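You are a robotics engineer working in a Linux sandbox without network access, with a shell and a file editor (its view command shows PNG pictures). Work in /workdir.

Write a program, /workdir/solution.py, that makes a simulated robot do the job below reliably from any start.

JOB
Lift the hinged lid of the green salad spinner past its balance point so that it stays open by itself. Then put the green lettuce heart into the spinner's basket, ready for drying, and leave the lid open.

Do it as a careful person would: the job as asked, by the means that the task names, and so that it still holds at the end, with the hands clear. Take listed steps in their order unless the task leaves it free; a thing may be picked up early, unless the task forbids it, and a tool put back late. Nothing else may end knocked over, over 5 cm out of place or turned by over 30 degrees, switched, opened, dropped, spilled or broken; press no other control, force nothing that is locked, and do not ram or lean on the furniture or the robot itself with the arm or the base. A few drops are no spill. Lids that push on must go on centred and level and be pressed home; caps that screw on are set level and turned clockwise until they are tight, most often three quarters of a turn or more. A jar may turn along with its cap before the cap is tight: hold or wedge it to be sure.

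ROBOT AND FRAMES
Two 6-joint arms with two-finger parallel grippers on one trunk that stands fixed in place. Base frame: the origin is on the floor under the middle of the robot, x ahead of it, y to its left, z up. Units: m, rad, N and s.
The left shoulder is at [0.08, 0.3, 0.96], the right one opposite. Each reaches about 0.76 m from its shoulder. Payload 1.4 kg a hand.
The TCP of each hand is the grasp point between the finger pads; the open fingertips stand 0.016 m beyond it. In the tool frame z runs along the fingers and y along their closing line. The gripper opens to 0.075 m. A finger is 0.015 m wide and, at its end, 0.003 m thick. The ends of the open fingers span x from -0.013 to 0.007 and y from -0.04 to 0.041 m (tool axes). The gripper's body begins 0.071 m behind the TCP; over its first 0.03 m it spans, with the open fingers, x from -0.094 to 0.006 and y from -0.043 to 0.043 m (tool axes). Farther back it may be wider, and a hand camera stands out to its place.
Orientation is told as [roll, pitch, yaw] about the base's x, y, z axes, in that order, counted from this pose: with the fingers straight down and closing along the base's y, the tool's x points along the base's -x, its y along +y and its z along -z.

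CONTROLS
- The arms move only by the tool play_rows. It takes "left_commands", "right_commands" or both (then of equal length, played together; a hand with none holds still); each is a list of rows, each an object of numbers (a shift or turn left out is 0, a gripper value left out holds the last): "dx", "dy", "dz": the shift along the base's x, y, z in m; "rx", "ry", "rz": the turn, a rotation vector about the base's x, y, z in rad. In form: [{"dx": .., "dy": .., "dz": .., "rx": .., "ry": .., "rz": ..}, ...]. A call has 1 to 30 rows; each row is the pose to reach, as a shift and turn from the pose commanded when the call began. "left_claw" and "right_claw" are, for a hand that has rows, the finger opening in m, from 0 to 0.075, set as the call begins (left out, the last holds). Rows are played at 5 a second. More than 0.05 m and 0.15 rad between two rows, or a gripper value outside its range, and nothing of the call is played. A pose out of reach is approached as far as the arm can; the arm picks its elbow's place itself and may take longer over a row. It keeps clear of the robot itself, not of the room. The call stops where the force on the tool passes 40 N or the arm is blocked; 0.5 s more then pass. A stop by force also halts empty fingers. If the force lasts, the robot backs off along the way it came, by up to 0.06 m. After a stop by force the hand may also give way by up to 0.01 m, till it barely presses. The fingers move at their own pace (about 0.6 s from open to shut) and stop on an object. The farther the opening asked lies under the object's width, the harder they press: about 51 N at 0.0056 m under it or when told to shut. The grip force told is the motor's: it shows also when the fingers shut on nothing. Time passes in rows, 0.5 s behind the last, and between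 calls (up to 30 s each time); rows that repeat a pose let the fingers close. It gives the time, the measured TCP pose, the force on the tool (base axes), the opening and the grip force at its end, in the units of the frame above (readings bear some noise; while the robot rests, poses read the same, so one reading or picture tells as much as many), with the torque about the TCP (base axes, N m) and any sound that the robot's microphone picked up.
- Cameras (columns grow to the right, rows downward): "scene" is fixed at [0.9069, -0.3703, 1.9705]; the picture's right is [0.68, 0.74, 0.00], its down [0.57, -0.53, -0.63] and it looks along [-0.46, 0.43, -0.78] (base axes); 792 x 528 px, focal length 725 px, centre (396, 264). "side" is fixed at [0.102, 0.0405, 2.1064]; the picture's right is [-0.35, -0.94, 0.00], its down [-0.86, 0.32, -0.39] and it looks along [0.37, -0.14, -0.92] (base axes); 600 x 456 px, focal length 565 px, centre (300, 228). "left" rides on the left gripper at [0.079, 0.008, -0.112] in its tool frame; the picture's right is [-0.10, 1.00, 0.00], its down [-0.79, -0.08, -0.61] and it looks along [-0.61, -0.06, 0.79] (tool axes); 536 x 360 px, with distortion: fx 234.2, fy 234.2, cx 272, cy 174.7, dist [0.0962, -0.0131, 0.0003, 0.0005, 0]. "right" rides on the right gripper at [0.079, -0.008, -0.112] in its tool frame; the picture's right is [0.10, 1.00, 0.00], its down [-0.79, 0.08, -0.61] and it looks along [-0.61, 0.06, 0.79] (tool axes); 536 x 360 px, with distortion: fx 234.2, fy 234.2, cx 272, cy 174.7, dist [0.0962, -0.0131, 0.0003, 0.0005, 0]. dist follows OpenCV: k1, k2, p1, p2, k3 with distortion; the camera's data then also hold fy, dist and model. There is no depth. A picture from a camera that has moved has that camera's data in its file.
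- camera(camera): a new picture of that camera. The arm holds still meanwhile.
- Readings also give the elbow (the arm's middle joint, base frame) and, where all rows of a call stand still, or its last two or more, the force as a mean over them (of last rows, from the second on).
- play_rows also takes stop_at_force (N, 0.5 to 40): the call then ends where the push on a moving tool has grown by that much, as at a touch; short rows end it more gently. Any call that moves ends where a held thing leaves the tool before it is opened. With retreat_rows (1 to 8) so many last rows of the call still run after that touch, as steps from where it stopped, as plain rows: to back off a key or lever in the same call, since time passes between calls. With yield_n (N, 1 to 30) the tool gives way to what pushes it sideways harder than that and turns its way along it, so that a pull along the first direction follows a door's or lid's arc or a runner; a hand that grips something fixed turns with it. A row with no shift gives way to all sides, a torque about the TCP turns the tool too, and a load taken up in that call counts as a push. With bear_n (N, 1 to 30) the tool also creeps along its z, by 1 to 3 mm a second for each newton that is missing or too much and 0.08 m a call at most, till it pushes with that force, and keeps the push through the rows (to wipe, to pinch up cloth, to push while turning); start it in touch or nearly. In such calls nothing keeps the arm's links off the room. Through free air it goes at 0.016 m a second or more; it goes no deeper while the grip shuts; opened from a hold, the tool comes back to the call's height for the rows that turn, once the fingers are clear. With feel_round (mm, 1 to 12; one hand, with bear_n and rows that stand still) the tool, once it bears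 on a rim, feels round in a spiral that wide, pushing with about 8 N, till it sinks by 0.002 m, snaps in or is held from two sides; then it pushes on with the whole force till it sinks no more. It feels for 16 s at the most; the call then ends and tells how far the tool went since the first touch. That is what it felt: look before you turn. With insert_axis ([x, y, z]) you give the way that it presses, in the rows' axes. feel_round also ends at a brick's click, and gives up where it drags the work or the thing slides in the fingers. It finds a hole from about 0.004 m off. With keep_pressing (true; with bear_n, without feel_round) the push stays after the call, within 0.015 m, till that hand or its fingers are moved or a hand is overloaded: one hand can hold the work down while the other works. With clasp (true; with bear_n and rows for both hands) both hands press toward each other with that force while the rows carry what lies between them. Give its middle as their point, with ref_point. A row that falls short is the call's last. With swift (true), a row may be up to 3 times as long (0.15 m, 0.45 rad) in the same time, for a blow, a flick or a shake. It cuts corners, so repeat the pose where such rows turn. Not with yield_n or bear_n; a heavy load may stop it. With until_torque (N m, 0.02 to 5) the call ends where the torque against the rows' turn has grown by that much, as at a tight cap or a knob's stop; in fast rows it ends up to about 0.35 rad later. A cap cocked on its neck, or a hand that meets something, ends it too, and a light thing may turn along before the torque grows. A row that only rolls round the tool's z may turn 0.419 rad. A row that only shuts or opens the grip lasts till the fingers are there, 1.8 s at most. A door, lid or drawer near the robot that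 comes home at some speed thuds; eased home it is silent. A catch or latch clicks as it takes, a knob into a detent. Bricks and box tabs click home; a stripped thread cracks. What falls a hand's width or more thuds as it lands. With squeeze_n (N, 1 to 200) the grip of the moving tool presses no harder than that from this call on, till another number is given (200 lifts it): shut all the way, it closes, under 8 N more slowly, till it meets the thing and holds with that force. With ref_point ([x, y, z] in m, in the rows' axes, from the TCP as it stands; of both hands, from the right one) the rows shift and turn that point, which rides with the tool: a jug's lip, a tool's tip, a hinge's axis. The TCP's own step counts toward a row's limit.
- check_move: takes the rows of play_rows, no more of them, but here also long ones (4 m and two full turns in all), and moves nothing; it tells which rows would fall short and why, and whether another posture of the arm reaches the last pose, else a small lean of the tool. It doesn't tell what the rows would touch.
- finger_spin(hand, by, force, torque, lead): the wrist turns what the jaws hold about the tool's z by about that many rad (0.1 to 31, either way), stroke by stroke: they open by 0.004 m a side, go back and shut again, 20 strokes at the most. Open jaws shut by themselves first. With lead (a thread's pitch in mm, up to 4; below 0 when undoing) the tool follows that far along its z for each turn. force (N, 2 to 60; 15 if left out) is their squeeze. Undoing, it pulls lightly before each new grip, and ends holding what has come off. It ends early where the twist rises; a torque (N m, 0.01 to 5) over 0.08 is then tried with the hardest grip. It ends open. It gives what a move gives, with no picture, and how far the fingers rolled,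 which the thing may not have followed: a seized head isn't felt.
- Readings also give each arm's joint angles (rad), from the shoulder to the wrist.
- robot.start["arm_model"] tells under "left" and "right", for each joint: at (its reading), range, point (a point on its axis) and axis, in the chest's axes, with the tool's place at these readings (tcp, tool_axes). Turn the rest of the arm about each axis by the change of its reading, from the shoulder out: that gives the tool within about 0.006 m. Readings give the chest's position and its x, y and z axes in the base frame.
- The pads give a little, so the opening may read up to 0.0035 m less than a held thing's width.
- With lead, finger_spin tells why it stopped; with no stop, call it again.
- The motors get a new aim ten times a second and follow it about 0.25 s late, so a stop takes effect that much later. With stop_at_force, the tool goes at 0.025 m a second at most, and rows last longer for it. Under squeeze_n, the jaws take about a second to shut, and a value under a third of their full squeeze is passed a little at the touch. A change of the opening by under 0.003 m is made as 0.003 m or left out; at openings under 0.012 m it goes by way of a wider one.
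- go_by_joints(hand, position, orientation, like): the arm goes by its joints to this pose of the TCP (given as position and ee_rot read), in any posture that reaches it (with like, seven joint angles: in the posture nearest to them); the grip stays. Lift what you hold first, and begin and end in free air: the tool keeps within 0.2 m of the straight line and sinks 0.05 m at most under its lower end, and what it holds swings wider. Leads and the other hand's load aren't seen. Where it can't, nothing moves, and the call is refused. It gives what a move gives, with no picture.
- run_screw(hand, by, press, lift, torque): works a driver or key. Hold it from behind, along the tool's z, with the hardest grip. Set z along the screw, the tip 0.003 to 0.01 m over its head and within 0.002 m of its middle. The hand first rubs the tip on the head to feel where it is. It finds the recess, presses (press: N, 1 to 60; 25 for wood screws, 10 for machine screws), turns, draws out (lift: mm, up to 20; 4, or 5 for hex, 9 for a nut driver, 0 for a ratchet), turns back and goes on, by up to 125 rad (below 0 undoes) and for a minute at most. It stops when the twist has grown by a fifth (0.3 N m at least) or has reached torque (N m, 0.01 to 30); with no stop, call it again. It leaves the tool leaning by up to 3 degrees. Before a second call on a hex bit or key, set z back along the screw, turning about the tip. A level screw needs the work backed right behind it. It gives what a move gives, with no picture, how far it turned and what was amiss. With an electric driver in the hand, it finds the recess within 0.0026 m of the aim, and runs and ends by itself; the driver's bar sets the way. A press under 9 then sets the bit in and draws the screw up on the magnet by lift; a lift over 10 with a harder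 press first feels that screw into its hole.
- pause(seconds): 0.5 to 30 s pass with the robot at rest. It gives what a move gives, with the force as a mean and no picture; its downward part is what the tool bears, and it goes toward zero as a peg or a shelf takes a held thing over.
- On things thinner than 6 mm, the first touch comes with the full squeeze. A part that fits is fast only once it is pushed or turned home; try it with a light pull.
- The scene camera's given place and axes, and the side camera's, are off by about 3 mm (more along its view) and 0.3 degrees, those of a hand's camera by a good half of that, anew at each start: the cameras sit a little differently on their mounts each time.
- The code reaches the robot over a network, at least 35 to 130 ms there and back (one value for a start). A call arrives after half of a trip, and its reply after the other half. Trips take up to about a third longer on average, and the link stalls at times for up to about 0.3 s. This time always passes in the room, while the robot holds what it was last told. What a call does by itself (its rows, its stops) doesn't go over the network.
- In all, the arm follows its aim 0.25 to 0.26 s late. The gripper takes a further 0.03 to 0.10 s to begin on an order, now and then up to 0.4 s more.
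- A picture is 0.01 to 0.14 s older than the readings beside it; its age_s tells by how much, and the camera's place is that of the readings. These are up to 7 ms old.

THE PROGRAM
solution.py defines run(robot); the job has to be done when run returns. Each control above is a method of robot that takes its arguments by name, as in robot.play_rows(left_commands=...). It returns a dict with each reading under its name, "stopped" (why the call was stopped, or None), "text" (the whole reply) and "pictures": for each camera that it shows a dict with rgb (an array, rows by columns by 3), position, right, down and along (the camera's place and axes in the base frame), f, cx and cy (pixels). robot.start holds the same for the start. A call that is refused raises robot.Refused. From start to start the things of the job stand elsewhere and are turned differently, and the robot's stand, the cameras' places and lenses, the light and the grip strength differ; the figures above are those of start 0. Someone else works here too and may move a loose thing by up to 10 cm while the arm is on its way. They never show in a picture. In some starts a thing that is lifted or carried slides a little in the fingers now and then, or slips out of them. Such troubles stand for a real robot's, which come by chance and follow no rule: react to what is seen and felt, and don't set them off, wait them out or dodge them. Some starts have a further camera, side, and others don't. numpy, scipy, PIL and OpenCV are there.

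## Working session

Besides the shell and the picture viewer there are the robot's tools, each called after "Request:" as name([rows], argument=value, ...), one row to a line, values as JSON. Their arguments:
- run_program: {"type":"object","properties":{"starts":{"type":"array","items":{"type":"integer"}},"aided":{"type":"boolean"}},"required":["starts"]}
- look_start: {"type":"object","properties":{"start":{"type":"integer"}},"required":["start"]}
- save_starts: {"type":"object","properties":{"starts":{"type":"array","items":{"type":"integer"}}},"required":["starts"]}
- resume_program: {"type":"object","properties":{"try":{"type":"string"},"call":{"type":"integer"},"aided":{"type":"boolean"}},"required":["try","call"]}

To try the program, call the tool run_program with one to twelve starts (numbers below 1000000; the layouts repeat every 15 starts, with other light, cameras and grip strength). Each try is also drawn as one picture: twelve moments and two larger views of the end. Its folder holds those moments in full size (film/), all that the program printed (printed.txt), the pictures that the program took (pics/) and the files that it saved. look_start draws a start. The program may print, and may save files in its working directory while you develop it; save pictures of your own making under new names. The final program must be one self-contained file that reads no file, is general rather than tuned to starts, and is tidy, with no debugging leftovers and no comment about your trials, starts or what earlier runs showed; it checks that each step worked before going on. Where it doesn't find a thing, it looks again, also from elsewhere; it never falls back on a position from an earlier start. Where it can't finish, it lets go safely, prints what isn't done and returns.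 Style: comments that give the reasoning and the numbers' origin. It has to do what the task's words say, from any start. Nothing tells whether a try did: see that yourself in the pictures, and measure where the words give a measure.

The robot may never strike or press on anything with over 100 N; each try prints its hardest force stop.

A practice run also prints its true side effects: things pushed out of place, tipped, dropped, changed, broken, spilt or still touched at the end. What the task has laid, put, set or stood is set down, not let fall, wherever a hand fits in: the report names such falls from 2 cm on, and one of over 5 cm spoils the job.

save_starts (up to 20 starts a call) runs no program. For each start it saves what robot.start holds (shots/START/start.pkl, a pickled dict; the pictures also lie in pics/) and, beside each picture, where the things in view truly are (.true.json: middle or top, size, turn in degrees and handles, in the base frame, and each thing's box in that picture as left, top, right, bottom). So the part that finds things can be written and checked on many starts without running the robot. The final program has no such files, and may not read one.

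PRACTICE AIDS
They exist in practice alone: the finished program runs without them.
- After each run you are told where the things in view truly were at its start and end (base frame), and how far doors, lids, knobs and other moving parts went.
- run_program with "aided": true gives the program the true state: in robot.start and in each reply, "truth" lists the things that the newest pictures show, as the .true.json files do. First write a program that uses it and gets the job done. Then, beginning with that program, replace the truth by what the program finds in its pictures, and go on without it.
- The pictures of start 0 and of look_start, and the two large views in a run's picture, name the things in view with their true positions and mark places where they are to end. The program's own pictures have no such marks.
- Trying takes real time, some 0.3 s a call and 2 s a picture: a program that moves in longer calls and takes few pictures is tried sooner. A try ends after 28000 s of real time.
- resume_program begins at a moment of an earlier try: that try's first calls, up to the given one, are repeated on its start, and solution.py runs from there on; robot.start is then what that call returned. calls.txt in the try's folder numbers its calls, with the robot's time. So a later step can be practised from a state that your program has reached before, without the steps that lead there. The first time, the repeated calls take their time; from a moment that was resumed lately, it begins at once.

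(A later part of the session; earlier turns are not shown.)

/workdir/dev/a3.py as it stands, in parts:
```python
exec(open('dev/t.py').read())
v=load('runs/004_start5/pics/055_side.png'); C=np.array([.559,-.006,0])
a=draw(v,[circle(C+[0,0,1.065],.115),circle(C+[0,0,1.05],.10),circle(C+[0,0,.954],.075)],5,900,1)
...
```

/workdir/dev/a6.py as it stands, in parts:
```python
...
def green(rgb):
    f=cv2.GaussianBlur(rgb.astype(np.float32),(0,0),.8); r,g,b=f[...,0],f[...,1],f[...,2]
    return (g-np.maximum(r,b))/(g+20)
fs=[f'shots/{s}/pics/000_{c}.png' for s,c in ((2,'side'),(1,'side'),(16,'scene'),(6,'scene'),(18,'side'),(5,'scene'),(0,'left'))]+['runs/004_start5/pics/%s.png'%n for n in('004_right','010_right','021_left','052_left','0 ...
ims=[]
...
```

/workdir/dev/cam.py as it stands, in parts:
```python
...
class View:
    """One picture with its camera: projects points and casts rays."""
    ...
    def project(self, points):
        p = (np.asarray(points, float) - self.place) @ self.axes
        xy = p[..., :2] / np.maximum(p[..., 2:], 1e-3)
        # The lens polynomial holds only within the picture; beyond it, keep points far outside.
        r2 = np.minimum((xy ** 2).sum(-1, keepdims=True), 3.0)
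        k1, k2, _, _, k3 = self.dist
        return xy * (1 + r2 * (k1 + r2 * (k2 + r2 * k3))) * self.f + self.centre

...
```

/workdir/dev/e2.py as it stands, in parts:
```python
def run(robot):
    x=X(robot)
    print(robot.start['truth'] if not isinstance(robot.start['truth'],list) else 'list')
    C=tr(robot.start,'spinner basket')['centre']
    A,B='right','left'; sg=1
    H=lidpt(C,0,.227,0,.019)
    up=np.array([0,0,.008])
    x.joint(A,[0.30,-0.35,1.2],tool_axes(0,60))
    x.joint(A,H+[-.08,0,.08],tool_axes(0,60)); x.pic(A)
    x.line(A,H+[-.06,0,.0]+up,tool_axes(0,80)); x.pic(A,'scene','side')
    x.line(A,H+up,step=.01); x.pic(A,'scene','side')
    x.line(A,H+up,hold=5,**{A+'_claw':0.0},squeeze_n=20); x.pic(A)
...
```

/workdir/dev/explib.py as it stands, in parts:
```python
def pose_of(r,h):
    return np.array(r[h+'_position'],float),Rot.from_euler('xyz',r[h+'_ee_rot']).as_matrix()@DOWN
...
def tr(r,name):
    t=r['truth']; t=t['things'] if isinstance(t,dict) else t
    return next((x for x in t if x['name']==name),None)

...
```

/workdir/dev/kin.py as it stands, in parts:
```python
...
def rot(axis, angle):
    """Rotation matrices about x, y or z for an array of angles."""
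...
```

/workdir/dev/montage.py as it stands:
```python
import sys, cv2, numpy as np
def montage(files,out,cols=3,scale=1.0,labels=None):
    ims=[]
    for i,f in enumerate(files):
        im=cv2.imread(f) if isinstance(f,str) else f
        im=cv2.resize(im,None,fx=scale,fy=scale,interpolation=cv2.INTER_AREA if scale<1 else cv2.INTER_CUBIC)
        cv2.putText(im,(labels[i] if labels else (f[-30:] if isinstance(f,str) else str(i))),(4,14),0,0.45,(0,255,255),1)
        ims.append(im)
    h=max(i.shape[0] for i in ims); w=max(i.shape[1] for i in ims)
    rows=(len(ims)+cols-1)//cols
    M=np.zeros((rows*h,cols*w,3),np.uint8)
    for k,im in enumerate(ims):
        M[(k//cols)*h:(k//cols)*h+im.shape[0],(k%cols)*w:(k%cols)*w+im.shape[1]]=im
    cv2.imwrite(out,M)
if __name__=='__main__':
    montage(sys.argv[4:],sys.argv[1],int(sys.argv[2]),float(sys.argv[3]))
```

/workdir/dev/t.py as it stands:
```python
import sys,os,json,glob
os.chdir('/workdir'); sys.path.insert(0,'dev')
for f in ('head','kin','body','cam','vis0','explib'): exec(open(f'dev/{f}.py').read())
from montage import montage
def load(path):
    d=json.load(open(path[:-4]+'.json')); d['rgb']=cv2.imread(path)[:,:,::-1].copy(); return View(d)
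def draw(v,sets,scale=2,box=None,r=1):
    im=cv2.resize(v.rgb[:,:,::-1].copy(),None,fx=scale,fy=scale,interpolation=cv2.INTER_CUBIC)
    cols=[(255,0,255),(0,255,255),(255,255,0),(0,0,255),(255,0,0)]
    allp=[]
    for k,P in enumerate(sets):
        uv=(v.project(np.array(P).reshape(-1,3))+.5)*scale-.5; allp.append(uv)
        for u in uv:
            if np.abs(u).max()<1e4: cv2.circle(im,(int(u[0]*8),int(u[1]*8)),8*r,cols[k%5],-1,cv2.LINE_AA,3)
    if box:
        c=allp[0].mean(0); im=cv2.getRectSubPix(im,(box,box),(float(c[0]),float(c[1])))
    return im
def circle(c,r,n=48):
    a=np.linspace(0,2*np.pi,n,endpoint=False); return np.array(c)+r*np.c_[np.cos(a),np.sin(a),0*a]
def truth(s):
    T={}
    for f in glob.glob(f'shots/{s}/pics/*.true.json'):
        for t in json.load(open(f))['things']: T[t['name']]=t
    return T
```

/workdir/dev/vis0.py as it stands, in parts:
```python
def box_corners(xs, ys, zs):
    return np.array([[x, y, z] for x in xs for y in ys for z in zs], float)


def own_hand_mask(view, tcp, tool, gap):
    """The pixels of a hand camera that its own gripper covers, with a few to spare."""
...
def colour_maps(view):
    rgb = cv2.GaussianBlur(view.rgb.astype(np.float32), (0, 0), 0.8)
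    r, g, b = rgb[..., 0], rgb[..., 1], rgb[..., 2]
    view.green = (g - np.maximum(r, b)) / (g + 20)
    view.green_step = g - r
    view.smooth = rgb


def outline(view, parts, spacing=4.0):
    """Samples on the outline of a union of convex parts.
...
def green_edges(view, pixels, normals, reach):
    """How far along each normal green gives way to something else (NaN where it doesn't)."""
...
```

View /workdir/view/a.png

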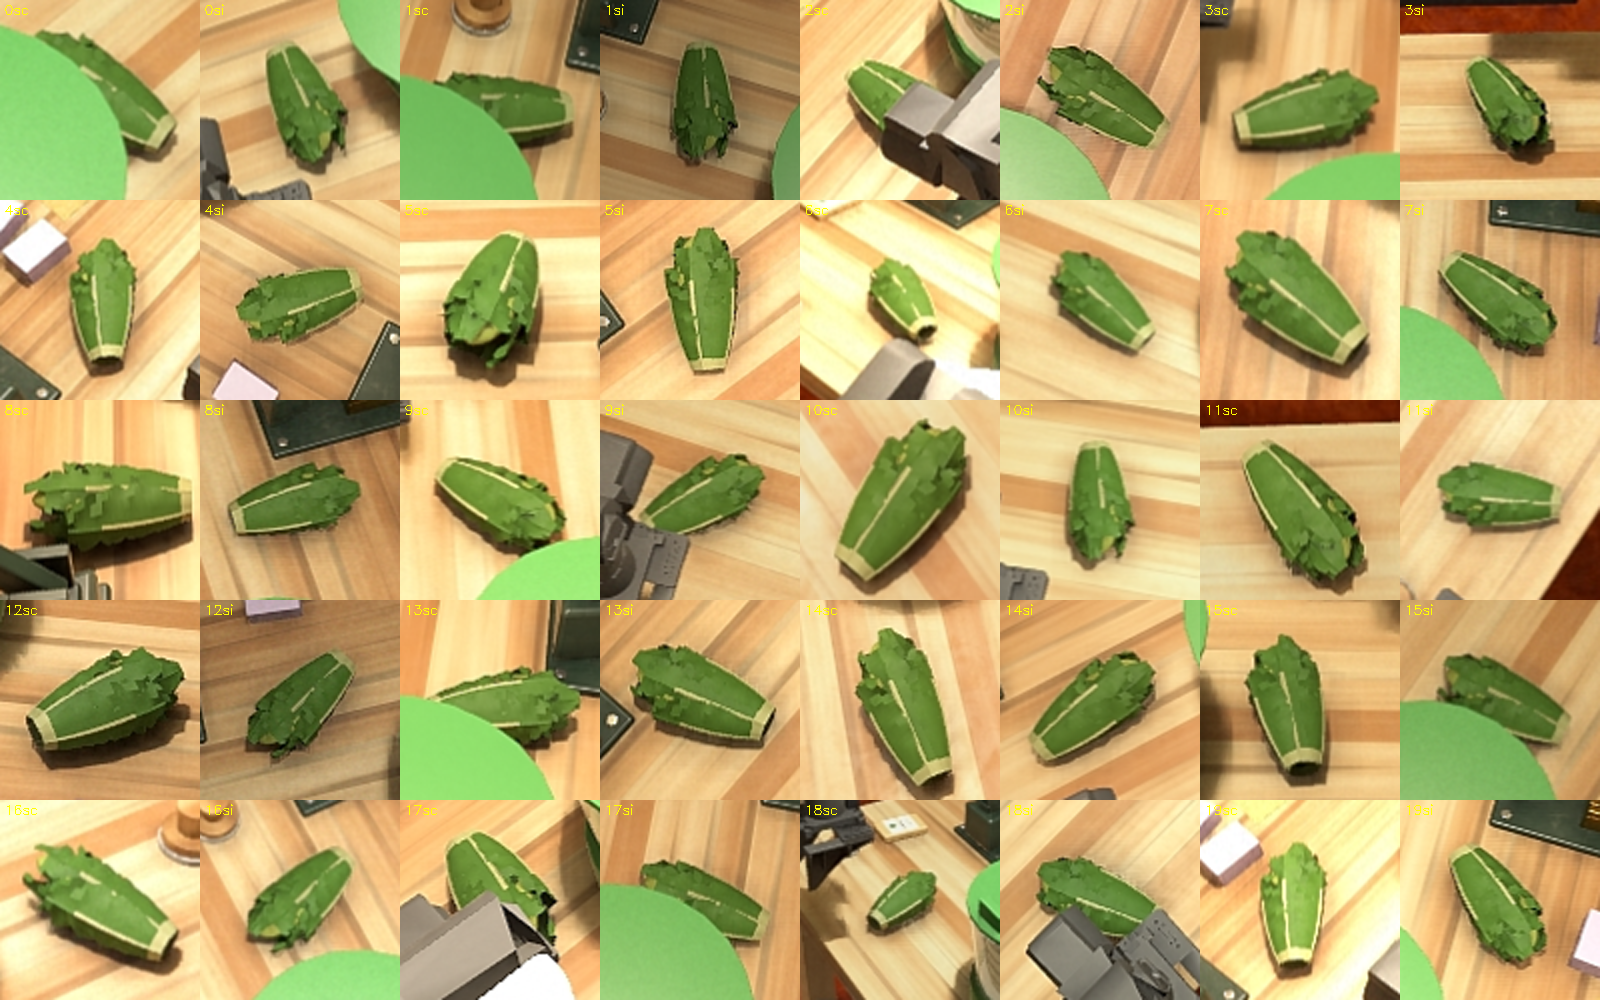

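View /workdir/view/b.png

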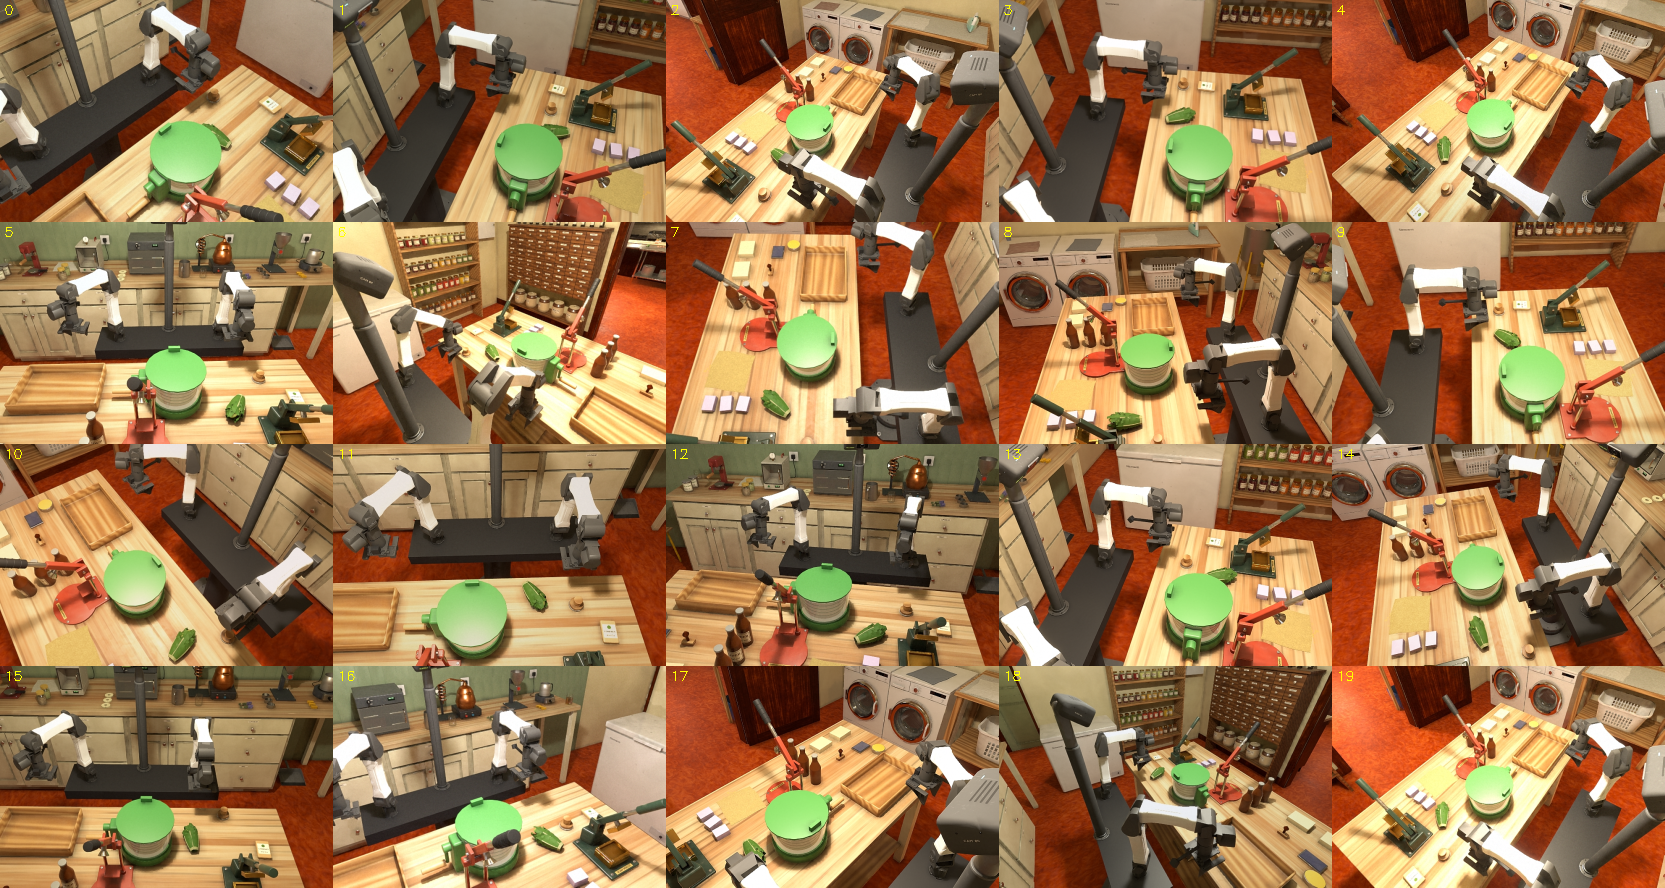

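```bash
cd /workdir && cat > dev/b2.py <<'E'
exec(open('dev/t.py').read())
# colour statistics + silhouettes
ims=[];lab=[]
def feat(v):
    rgb=cv2.GaussianBlur(v.rgb.astype(np.float32),(0,0),.8); r,g,b=rgb.transpose(2,0,1)
    return (g-r)/(g+20),(g-b)/(g+20),g
def show(v,c,n):
    u=v.project(c); f,h,g=feat(v)
    a=np.dstack([np.clip(h*255,0,255),np.clip(128+f*400,0,255),(f>-.08)*255]).astype(np.uint8)
    return [cv2.resize(cv2.getRectSubPix(x,(n,n),(float(u[0]),float(u[1]))),(200,200)) for x in (v.rgb[:,:,::-1].copy(),a)]
for s in (1,3,6,8,12,16,19,4):
    c=np.array(truth(s)['lettuce heart']['centre'])
    ims+=show(load(f'shots/{s}/pics/000_scene.png'),c,110)
for s in (1,3,5):
    c=np.array(truth(s)['lettuce heart']['centre']); k=0
    for cam,r,cmd,last in pickle.load(open(f'runs/005_start{s}/log.pkl','rb')):
        v=View(r['pictures'][cam]); u=v.project(c)
        if 30<u[0]<500 and 20<u[1]<150 and k<3: ims+=show(v,c,160); k+=1
for n in ('004','008','027'): ims+=show(load(f'runs/006_start3/pics/{n}_left.png'),np.array([.463,.287,.931]),200)
montage(ims,'view/a.png',8,1.0)
for s in range(20):
    st=pickle.load(open(f'shots/{s}/start.pkl','rb')); print(st['chest position'],truth(s)['lettuce heart']['size'],end=' ')
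print(st.keys())
E
python3 dev/b2.py
```

```text
[-0.0, -0.0001, 0.9601] [0.141, 0.076, 0.062] [0.0001, 0.0, 0.9601] [0.141, 0.076, 0.062] [0.0002, -0.0001, 0.9601] [0.141, 0.076, 0.062] [-0.0, -0.0001, 0.96] [0.141, 0.076, 0.062] [0.0001, -0.0, 0.9599] [0.141, 0.076, 0.062] [-0.0, -0.0, 0.9599] [0.141, 0.076, 0.062] [-0.0001, 0.0001, 0.9602] [0.141, 0.076, 0.062] [-0.0001, -0.0002, 0.9599] [0.141, 0.076, 0.062] [0.0001, -0.0001, 0.9599] [0.141, 0.076, 0.062] [-0.0, -0.0001, 0.9601] [0.141, 0.076, 0.062] [-0.0, 0.0001, 0.9598] [0.141, 0.076, 0.062] [-0.0001, 0.0, 0.9598] [0.141, 0.076, 0.062] [-0.0, -0.0, 0.9598] [0.141, 0.076, 0.062] [-0.0, -0.0001, 0.9601] [0.141, 0.076, 0.062] [0.0, -0.0001, 0.96] [0.141, 0.076, 0.062] [-0.0001, -0.0001, 0.9601] [0.141, 0.076, 0.062] [0.0, 0.0001, 0.9601] [0.141, 0.076, 0.062] [0.0001, -0.0001, 0.9601] [0.141, 0.076, 0.062] [0.0001, -0.0001, 0.96] [0.141, 0.076, 0.062] [-0.0, -0.0001, 0.96] [0.141, 0.076, 0.062] dict_keys(['stopped', 'text', 't', 'left_position', 'left_ee_rot', 'left_force', 'left_ft_torque', 'left_finger_gap', 'left_grip_force', 'left_joint angles', 'left_elbow', 'right_position', 'right_ee_rot', 'right_force', 'right_ft_torque', 'right_finger_gap', 'right_grip_force', 'right_joint angles', 'right_elbow', 'chest position', 'chest axes', 'pictures', 'arm_model'])
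```

View /workdir/view/a.png

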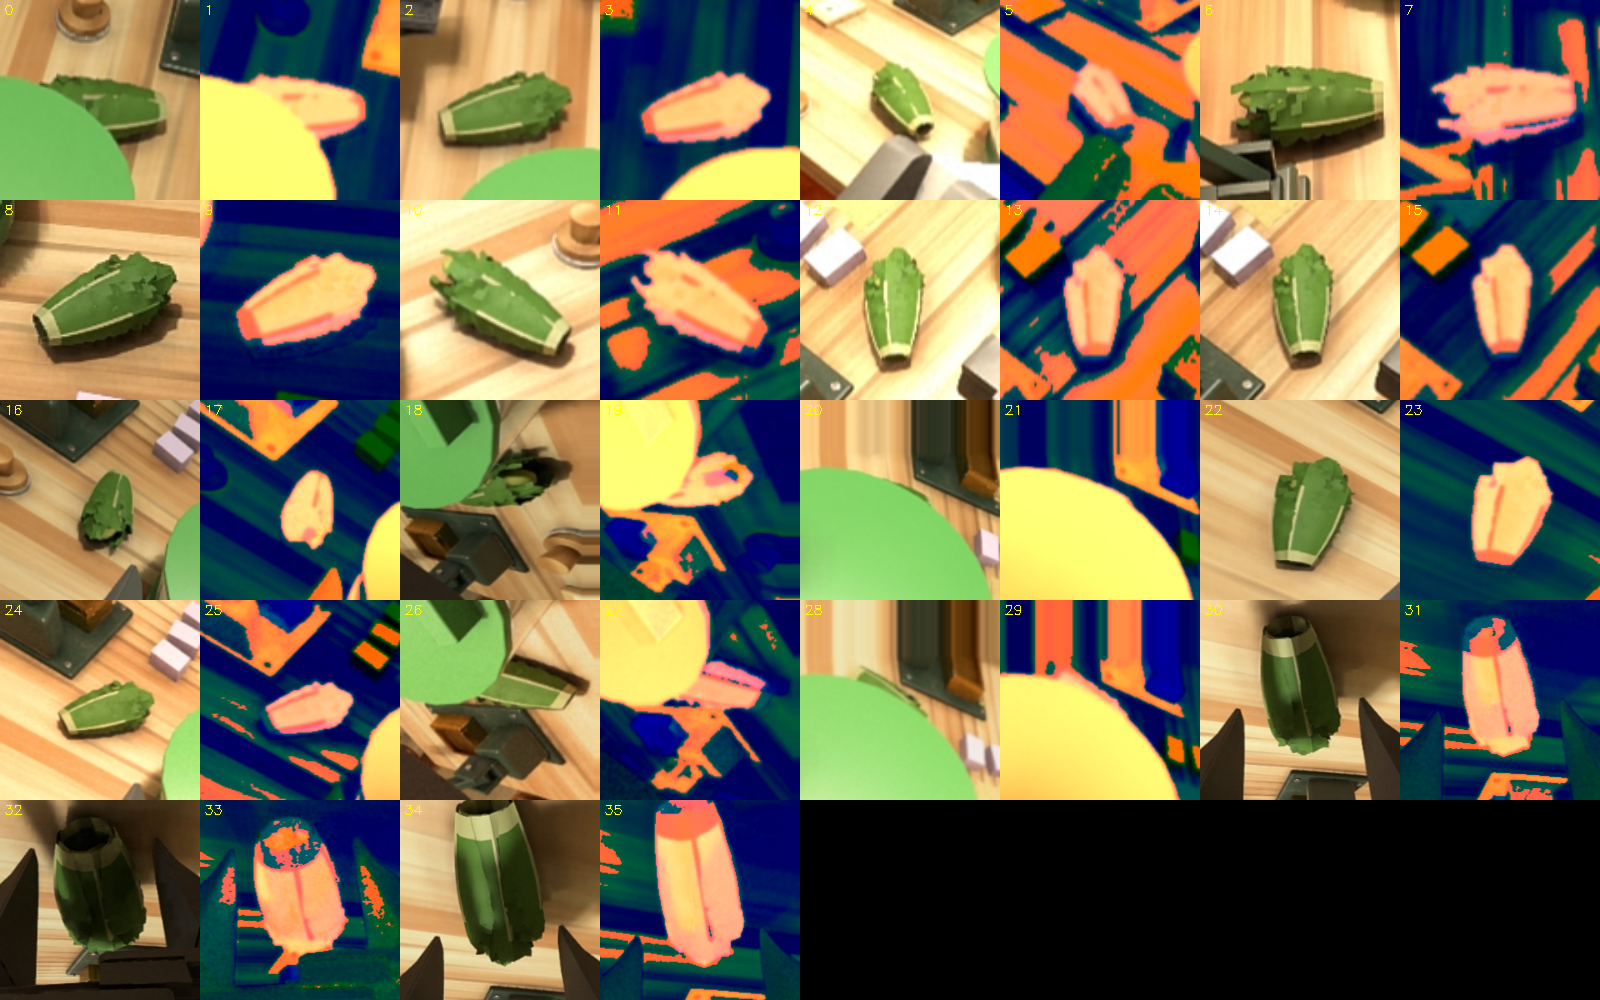

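```bash
cd /workdir && cat > dev/b3.py <<'E'
exec(open('dev/t.py').read())
S=np.array([-.058,-.04,-.02,0,.02,.04,.055,.066]); N=16
a=np.linspace(0,2*np.pi,N,endpoint=False)
def rings(p):
    s=S.copy(); s[0]+=p[32]; s[-1]+=p[33]
    return np.stack([s[:,None]+0*a,p[:8,None]*np.cos(a)+p[16:24,None],p[8:16,None]*np.sin(a)+p[24:32,None]],-1)
p0=np.r_[[.022,.028,.032,.034,.036,.034,.028,.015],[.02,.025,.028,.03,.031,.03,.025,.013],np.zeros(18)]
obs=[]
def add(v,T,sig,tag):
    colour_maps(v); obs.append((v,np.array(T['centre']),np.radians(T['yaw']),np.array(sig),tag))
for s in range(20):
    for cam in ('scene','side'):
        if f'{s}{cam[:2]}' in '0sc 1sc 2sc 13sc 15si 17sc 17si 18si 9sc 8sc 9si'.split(): continue
        add(load(f'shots/{s}/pics/000_{cam}.png'),truth(s)['lettuce heart'],[.005]*3+[.005]*3,f'{s}{cam}')
for k,(cam,r,cmd,last) in enumerate(pickle.load(open('runs/006_start3/log.pkl','rb'))):
    T=tr(r,'lettuce heart')
    if cam=='left' and T and T['tilt']<3 and k<24:
        v=View(r['pictures'][cam]); add(v,T,[.005]*3+[.03]*3,f'h{k}'); v.green[own_hand_mask(v,*pose_of(last,cam),last['left_finger_gap'])]=np.nan
def world(o,p,e): return rings(p).reshape(-1,3)@(Rot.from_rotvec(e[3:]).as_matrix()@rot('z',o[2])).T+o[1]+e[:3]
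sig=np.r_[[.005]*16,[.002]*16,.005,.005]; n=len(sig)
sigs=np.concatenate([sig]+[o[3] for o in obs]); z=np.zeros(len(sigs))
for reach in (14,10,7,5,4,4,4):
    Js=[];rs=[];ims=[]
    for k,o in enumerate(obs):
        v=o[0]; x=z*sigs; p=p0+x[:n]; e=x[n+6*k:][:6]; W=world(o,p,e)
        mix,nr=outline(v,[W],3); keep=mix[:,:N].sum(1)<.99; mix,nr=mix[keep],nr[keep]
        ring=W[:N]; c=ring.mean(0); d=v.place-ring; face=((ring-c)*d).sum(1)/np.linalg.norm(d,axis=1)>.008
        uv=v.project(ring); t=np.roll(uv,-1,0)-np.roll(uv,1,0); m=np.c_[t[:,1],-t[:,0]]/np.linalg.norm(t,axis=1)[:,None]
        m*=np.sign((m*(v.project(ring+.1*(c-W.mean(0)))-uv)).sum(1))[:,None]
        mix=np.r_[mix,np.eye(len(W))[:N][face]]; nr=np.r_[nr,m[face]]
        px=v.project(mix@W); sc=v.f[0]/np.linalg.norm(o[1]-v.place)/600
        off=green_edges(v,px,nr,reach*max(1,sc)); ok=~np.isnan(off)
        J=np.zeros((len(px),len(z)))
        for i in list(range(n))+list(range(n+6*k,n+6*k+6)):
            y=x.copy(); y[i]+=.01*sigs[i]; J[:,i]=((v.project(mix@world(o,p0+y[:n],y[n+6*k:][:6]))-px)*nr).sum(1)*100
        Js.append(J[ok]/sc); rs.append(off[ok]/sc)
        if reach==4:
            im=draw(v,[mix@W],2,int(220*max(1,sc*.8))); ims.append(cv2.resize(im,(200,200)))
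    J=np.concatenate(Js); r=np.concatenate(rs); dz=0*z
    for i in range(4):
        w=1/(1+((r-J@dz)/(.5*reach))**2)/9; dz=np.linalg.solve(J.T*w@J+np.eye(len(z)),J.T@(w*r)-z)
    z+=dz
p=p0+(z*sigs)[:n]; print((p[:32].reshape(4,8)*1e3).round(1),p[32:]*1e3,np.median(abs(r)))
montage(ims,'view/a.png',8,1,[o[4] for o in obs])
E
python3 dev/b3.py
```

```text
[[18.1 23.8 32.  31.4 35.7 31.6 25.3 11.7]
 [12.  21.3 28.  29.2 33.  29.7 24.1 14.2]
 [-0.9 -0.5  0.   0.1  1.2 -1.1 -0.8 -4.6]
 [ 0.1  0.7  0.  -0.2 -1.9 -0.9 -1.   3.2]] [-1.5378  0.0209] 1.3666183216712025
```

View /workdir/view/a.png

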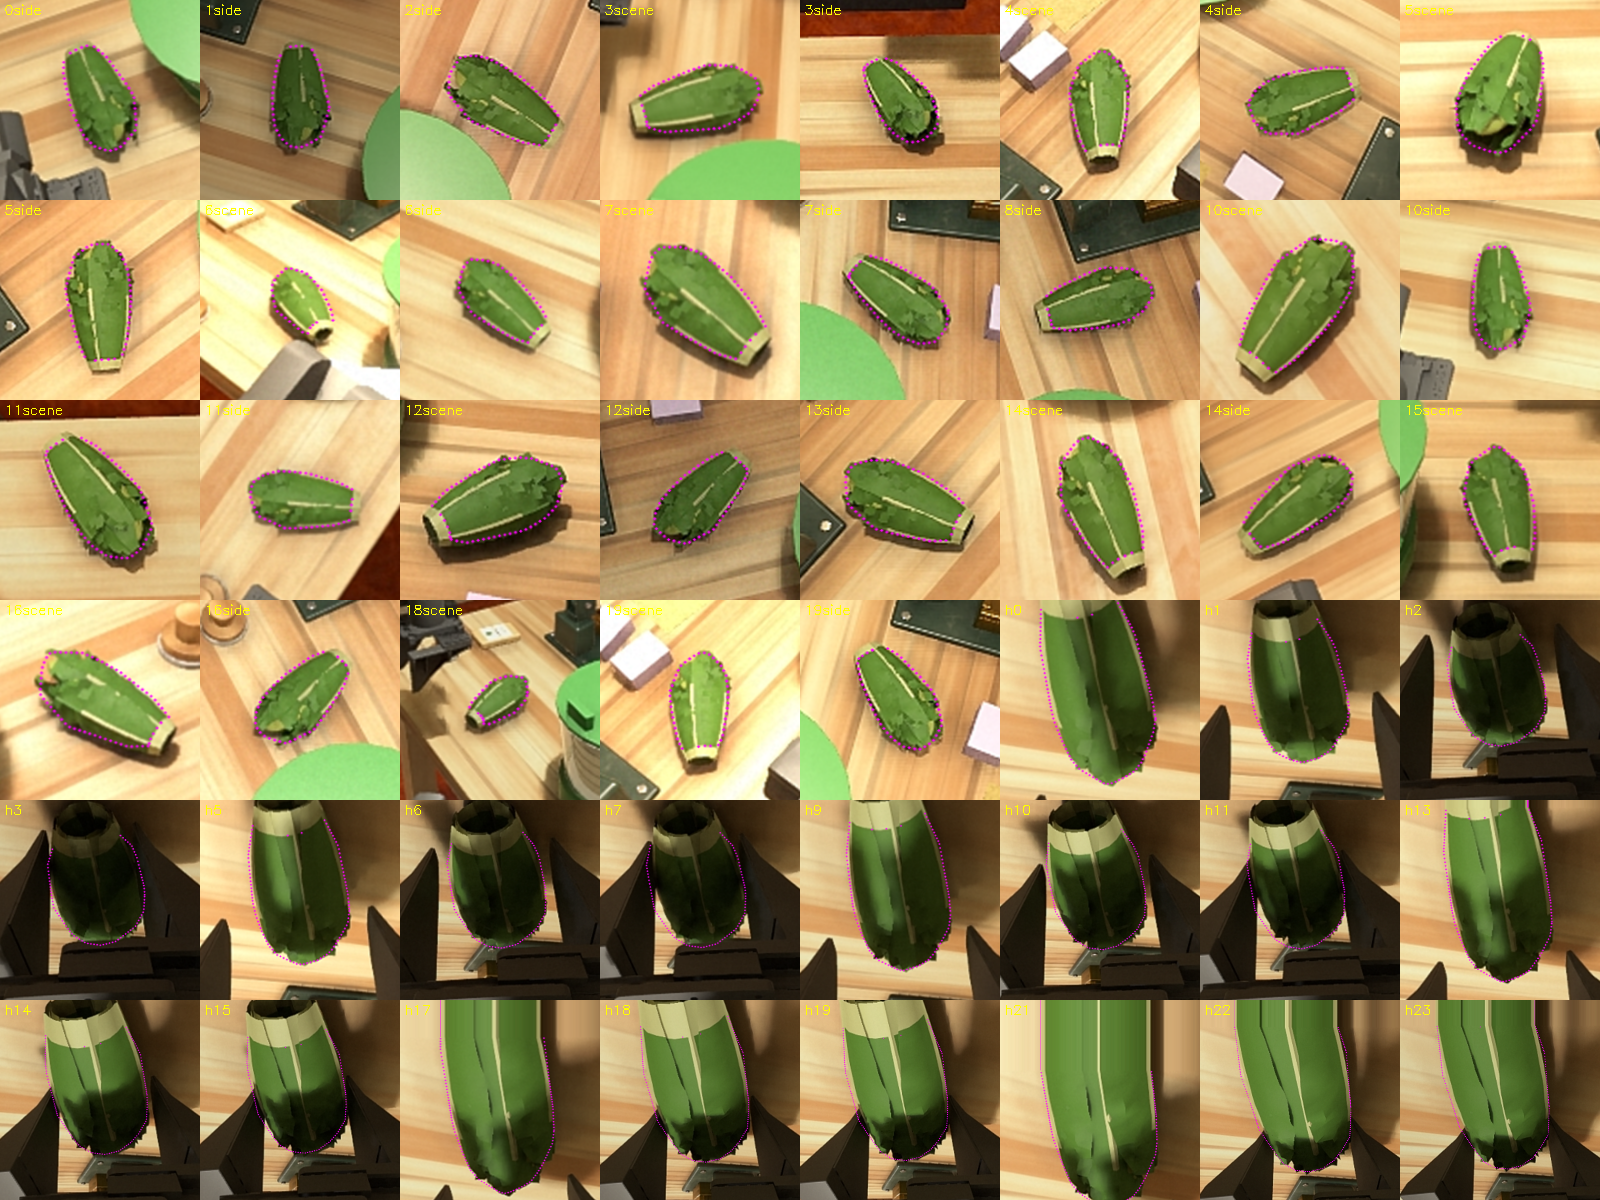

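```bash
cd /workdir && cat > dev/b4.py <<'E'
exec(open('dev/t.py').read())
ims=[]
def edges_of(B,n=8):
    out=[]
    for i in range(8):
        for j in range(i):
            if (B[i]!=B[j]).sum()==1: out+=list(np.linspace(B[i],B[j],n))
    return np.array(out)
for s,cam in ((15,'scene'),(11,'scene'),(12,'scene'),(8,'scene'),(9,'scene'),(16,'side')):
    v=load(f'shots/{s}/pics/000_{cam}.png'); C=np.r_[truth(s)['spinner basket']['centre'][:2],0]
    sets=[circle(C+[0,0,.99],.001,2),circle(C+[0,0,1.074],.1207),np.r_[circle(C+[0,0,.9],.12),circle(C+[0,0,.935],.12)],edges_of(box_corners((-.03,.03),(-.17,-.11),(.9,1.05)))+C,edges_of(box_corners((-.012,.012),(-.27,-.17),(.935,1.035)))+C]
    ims.append(draw(v,sets,2.2,520))
montage(ims,'view/a.png',3,1)
ims=[]
for n in ('046_scene','047_side','054_scene','055_side'):
    v=load(f'runs/004_start5/pics/{n}.png'); ims.append(draw(v,[circle([.56,0,1.05],.001,2)],2.5,520))
montage(ims,'view/b.png',4,.8)
E
python3 dev/b4.py
```

```text
Traceback (most recent call last):
  File "/workdir/dev/b4.py", line 10, in <module>
    v=load(f'shots/{s}/pics/000_{cam}.png'); C=np.r_[truth(s)['spinner basket']['centre'][:2],0]
                                                     ~~~~~~~~^^^^^^^^^^^^^^^^^^
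KeyError: 'spinner basket'
```

View /workdir/view/a.png

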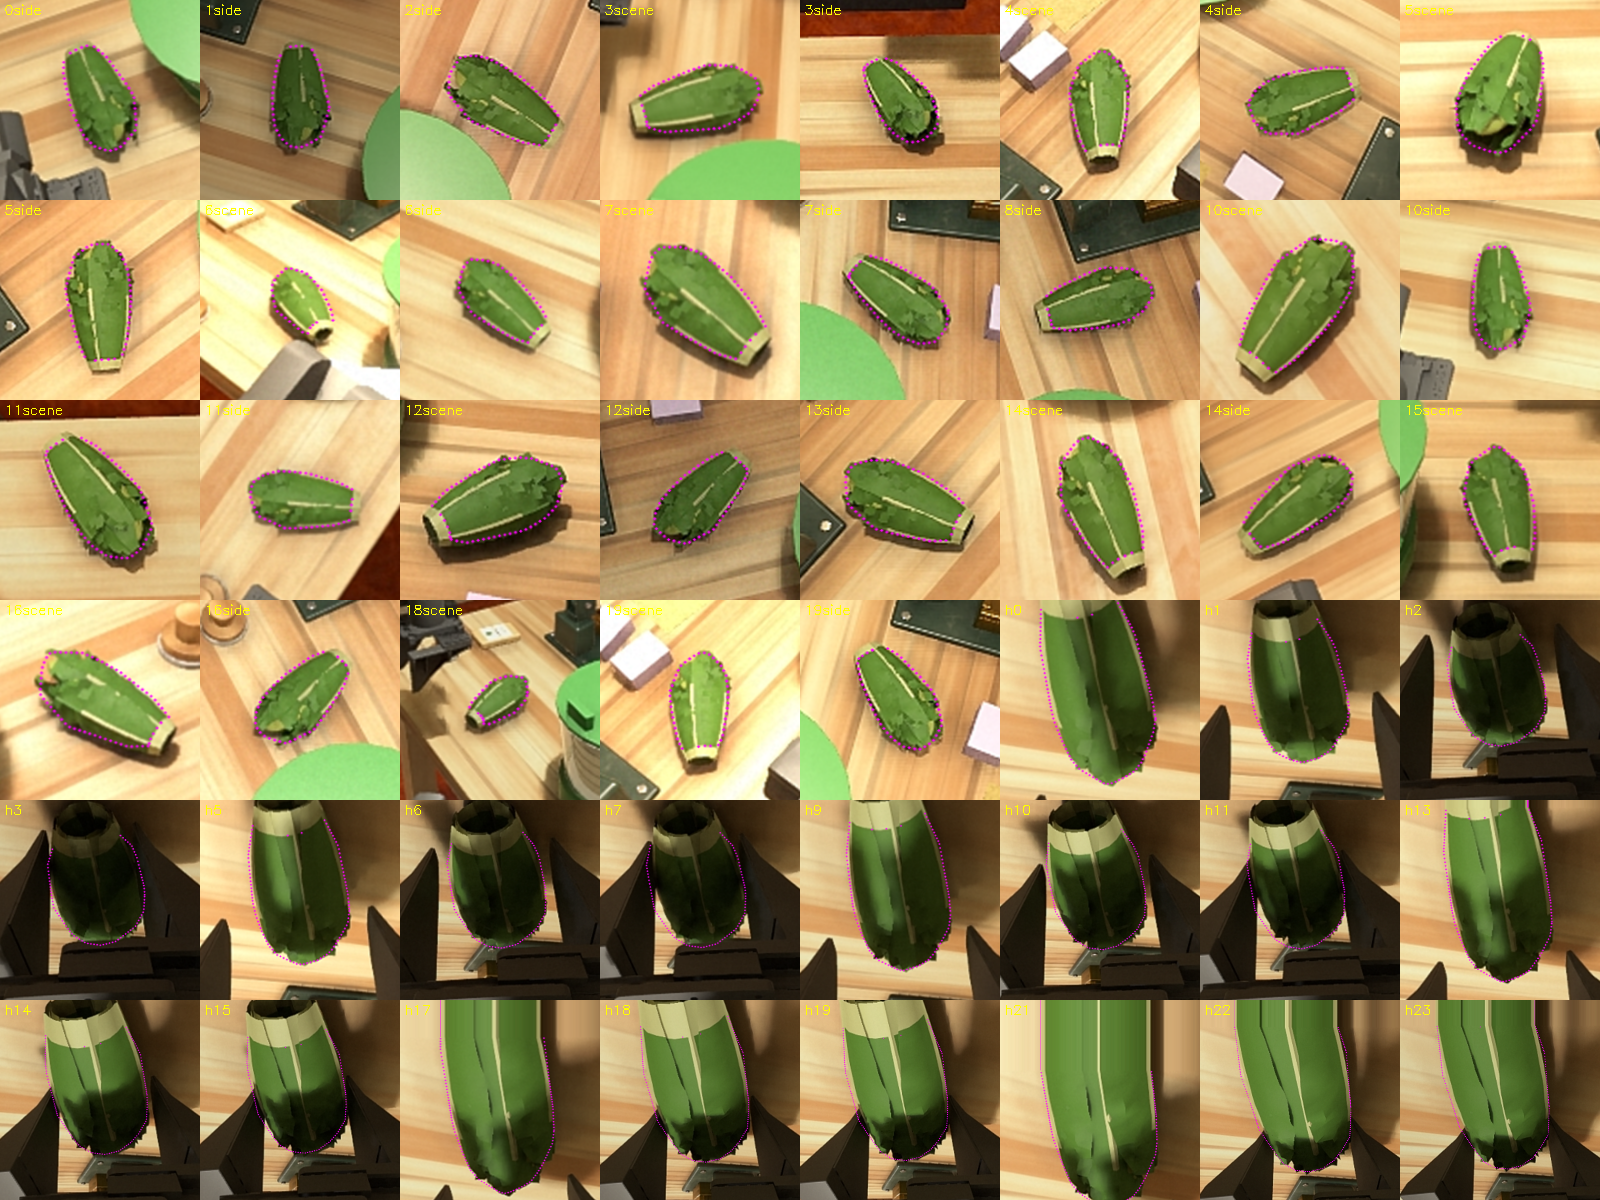

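View /workdir/view/b.png

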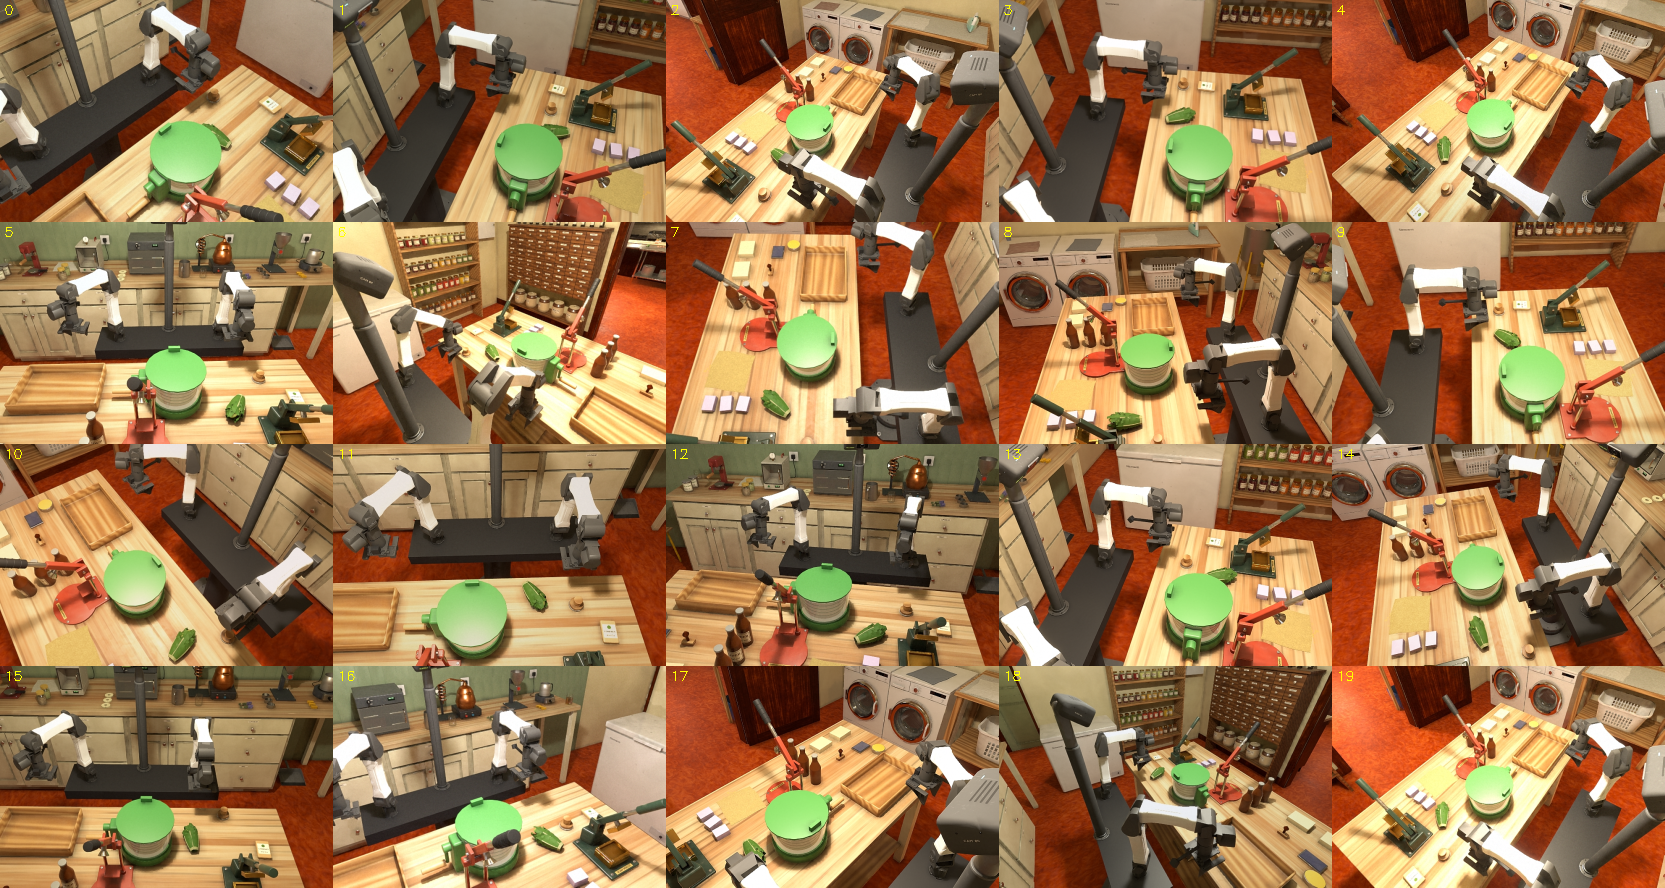

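```bash
cd /workdir && cat >> dev/t.py <<'E'
def axis_of(s):
    p=truth(s)['salad spinner lid']['pivot']; return np.array([p[0]-.125,p[1],0])
E
sed -i "s/C=np.r_\[truth(s)\['spinner basket'\]\['centre'\]\[:2\],0\]/C=axis_of(s)/" dev/b4.py && python3 dev/b4.py && python3 -c "
import cv2,numpy as np
a=cv2.imread('view/a.png');b=cv2.imread('view/b.png');b=cv2.resize(b,(a.shape[1],int(b.shape[0]*a.shape[1]/b.shape[1])));cv2.imwrite('view/a.png',np.r_[a,b])"
```

```text
(no output)
```

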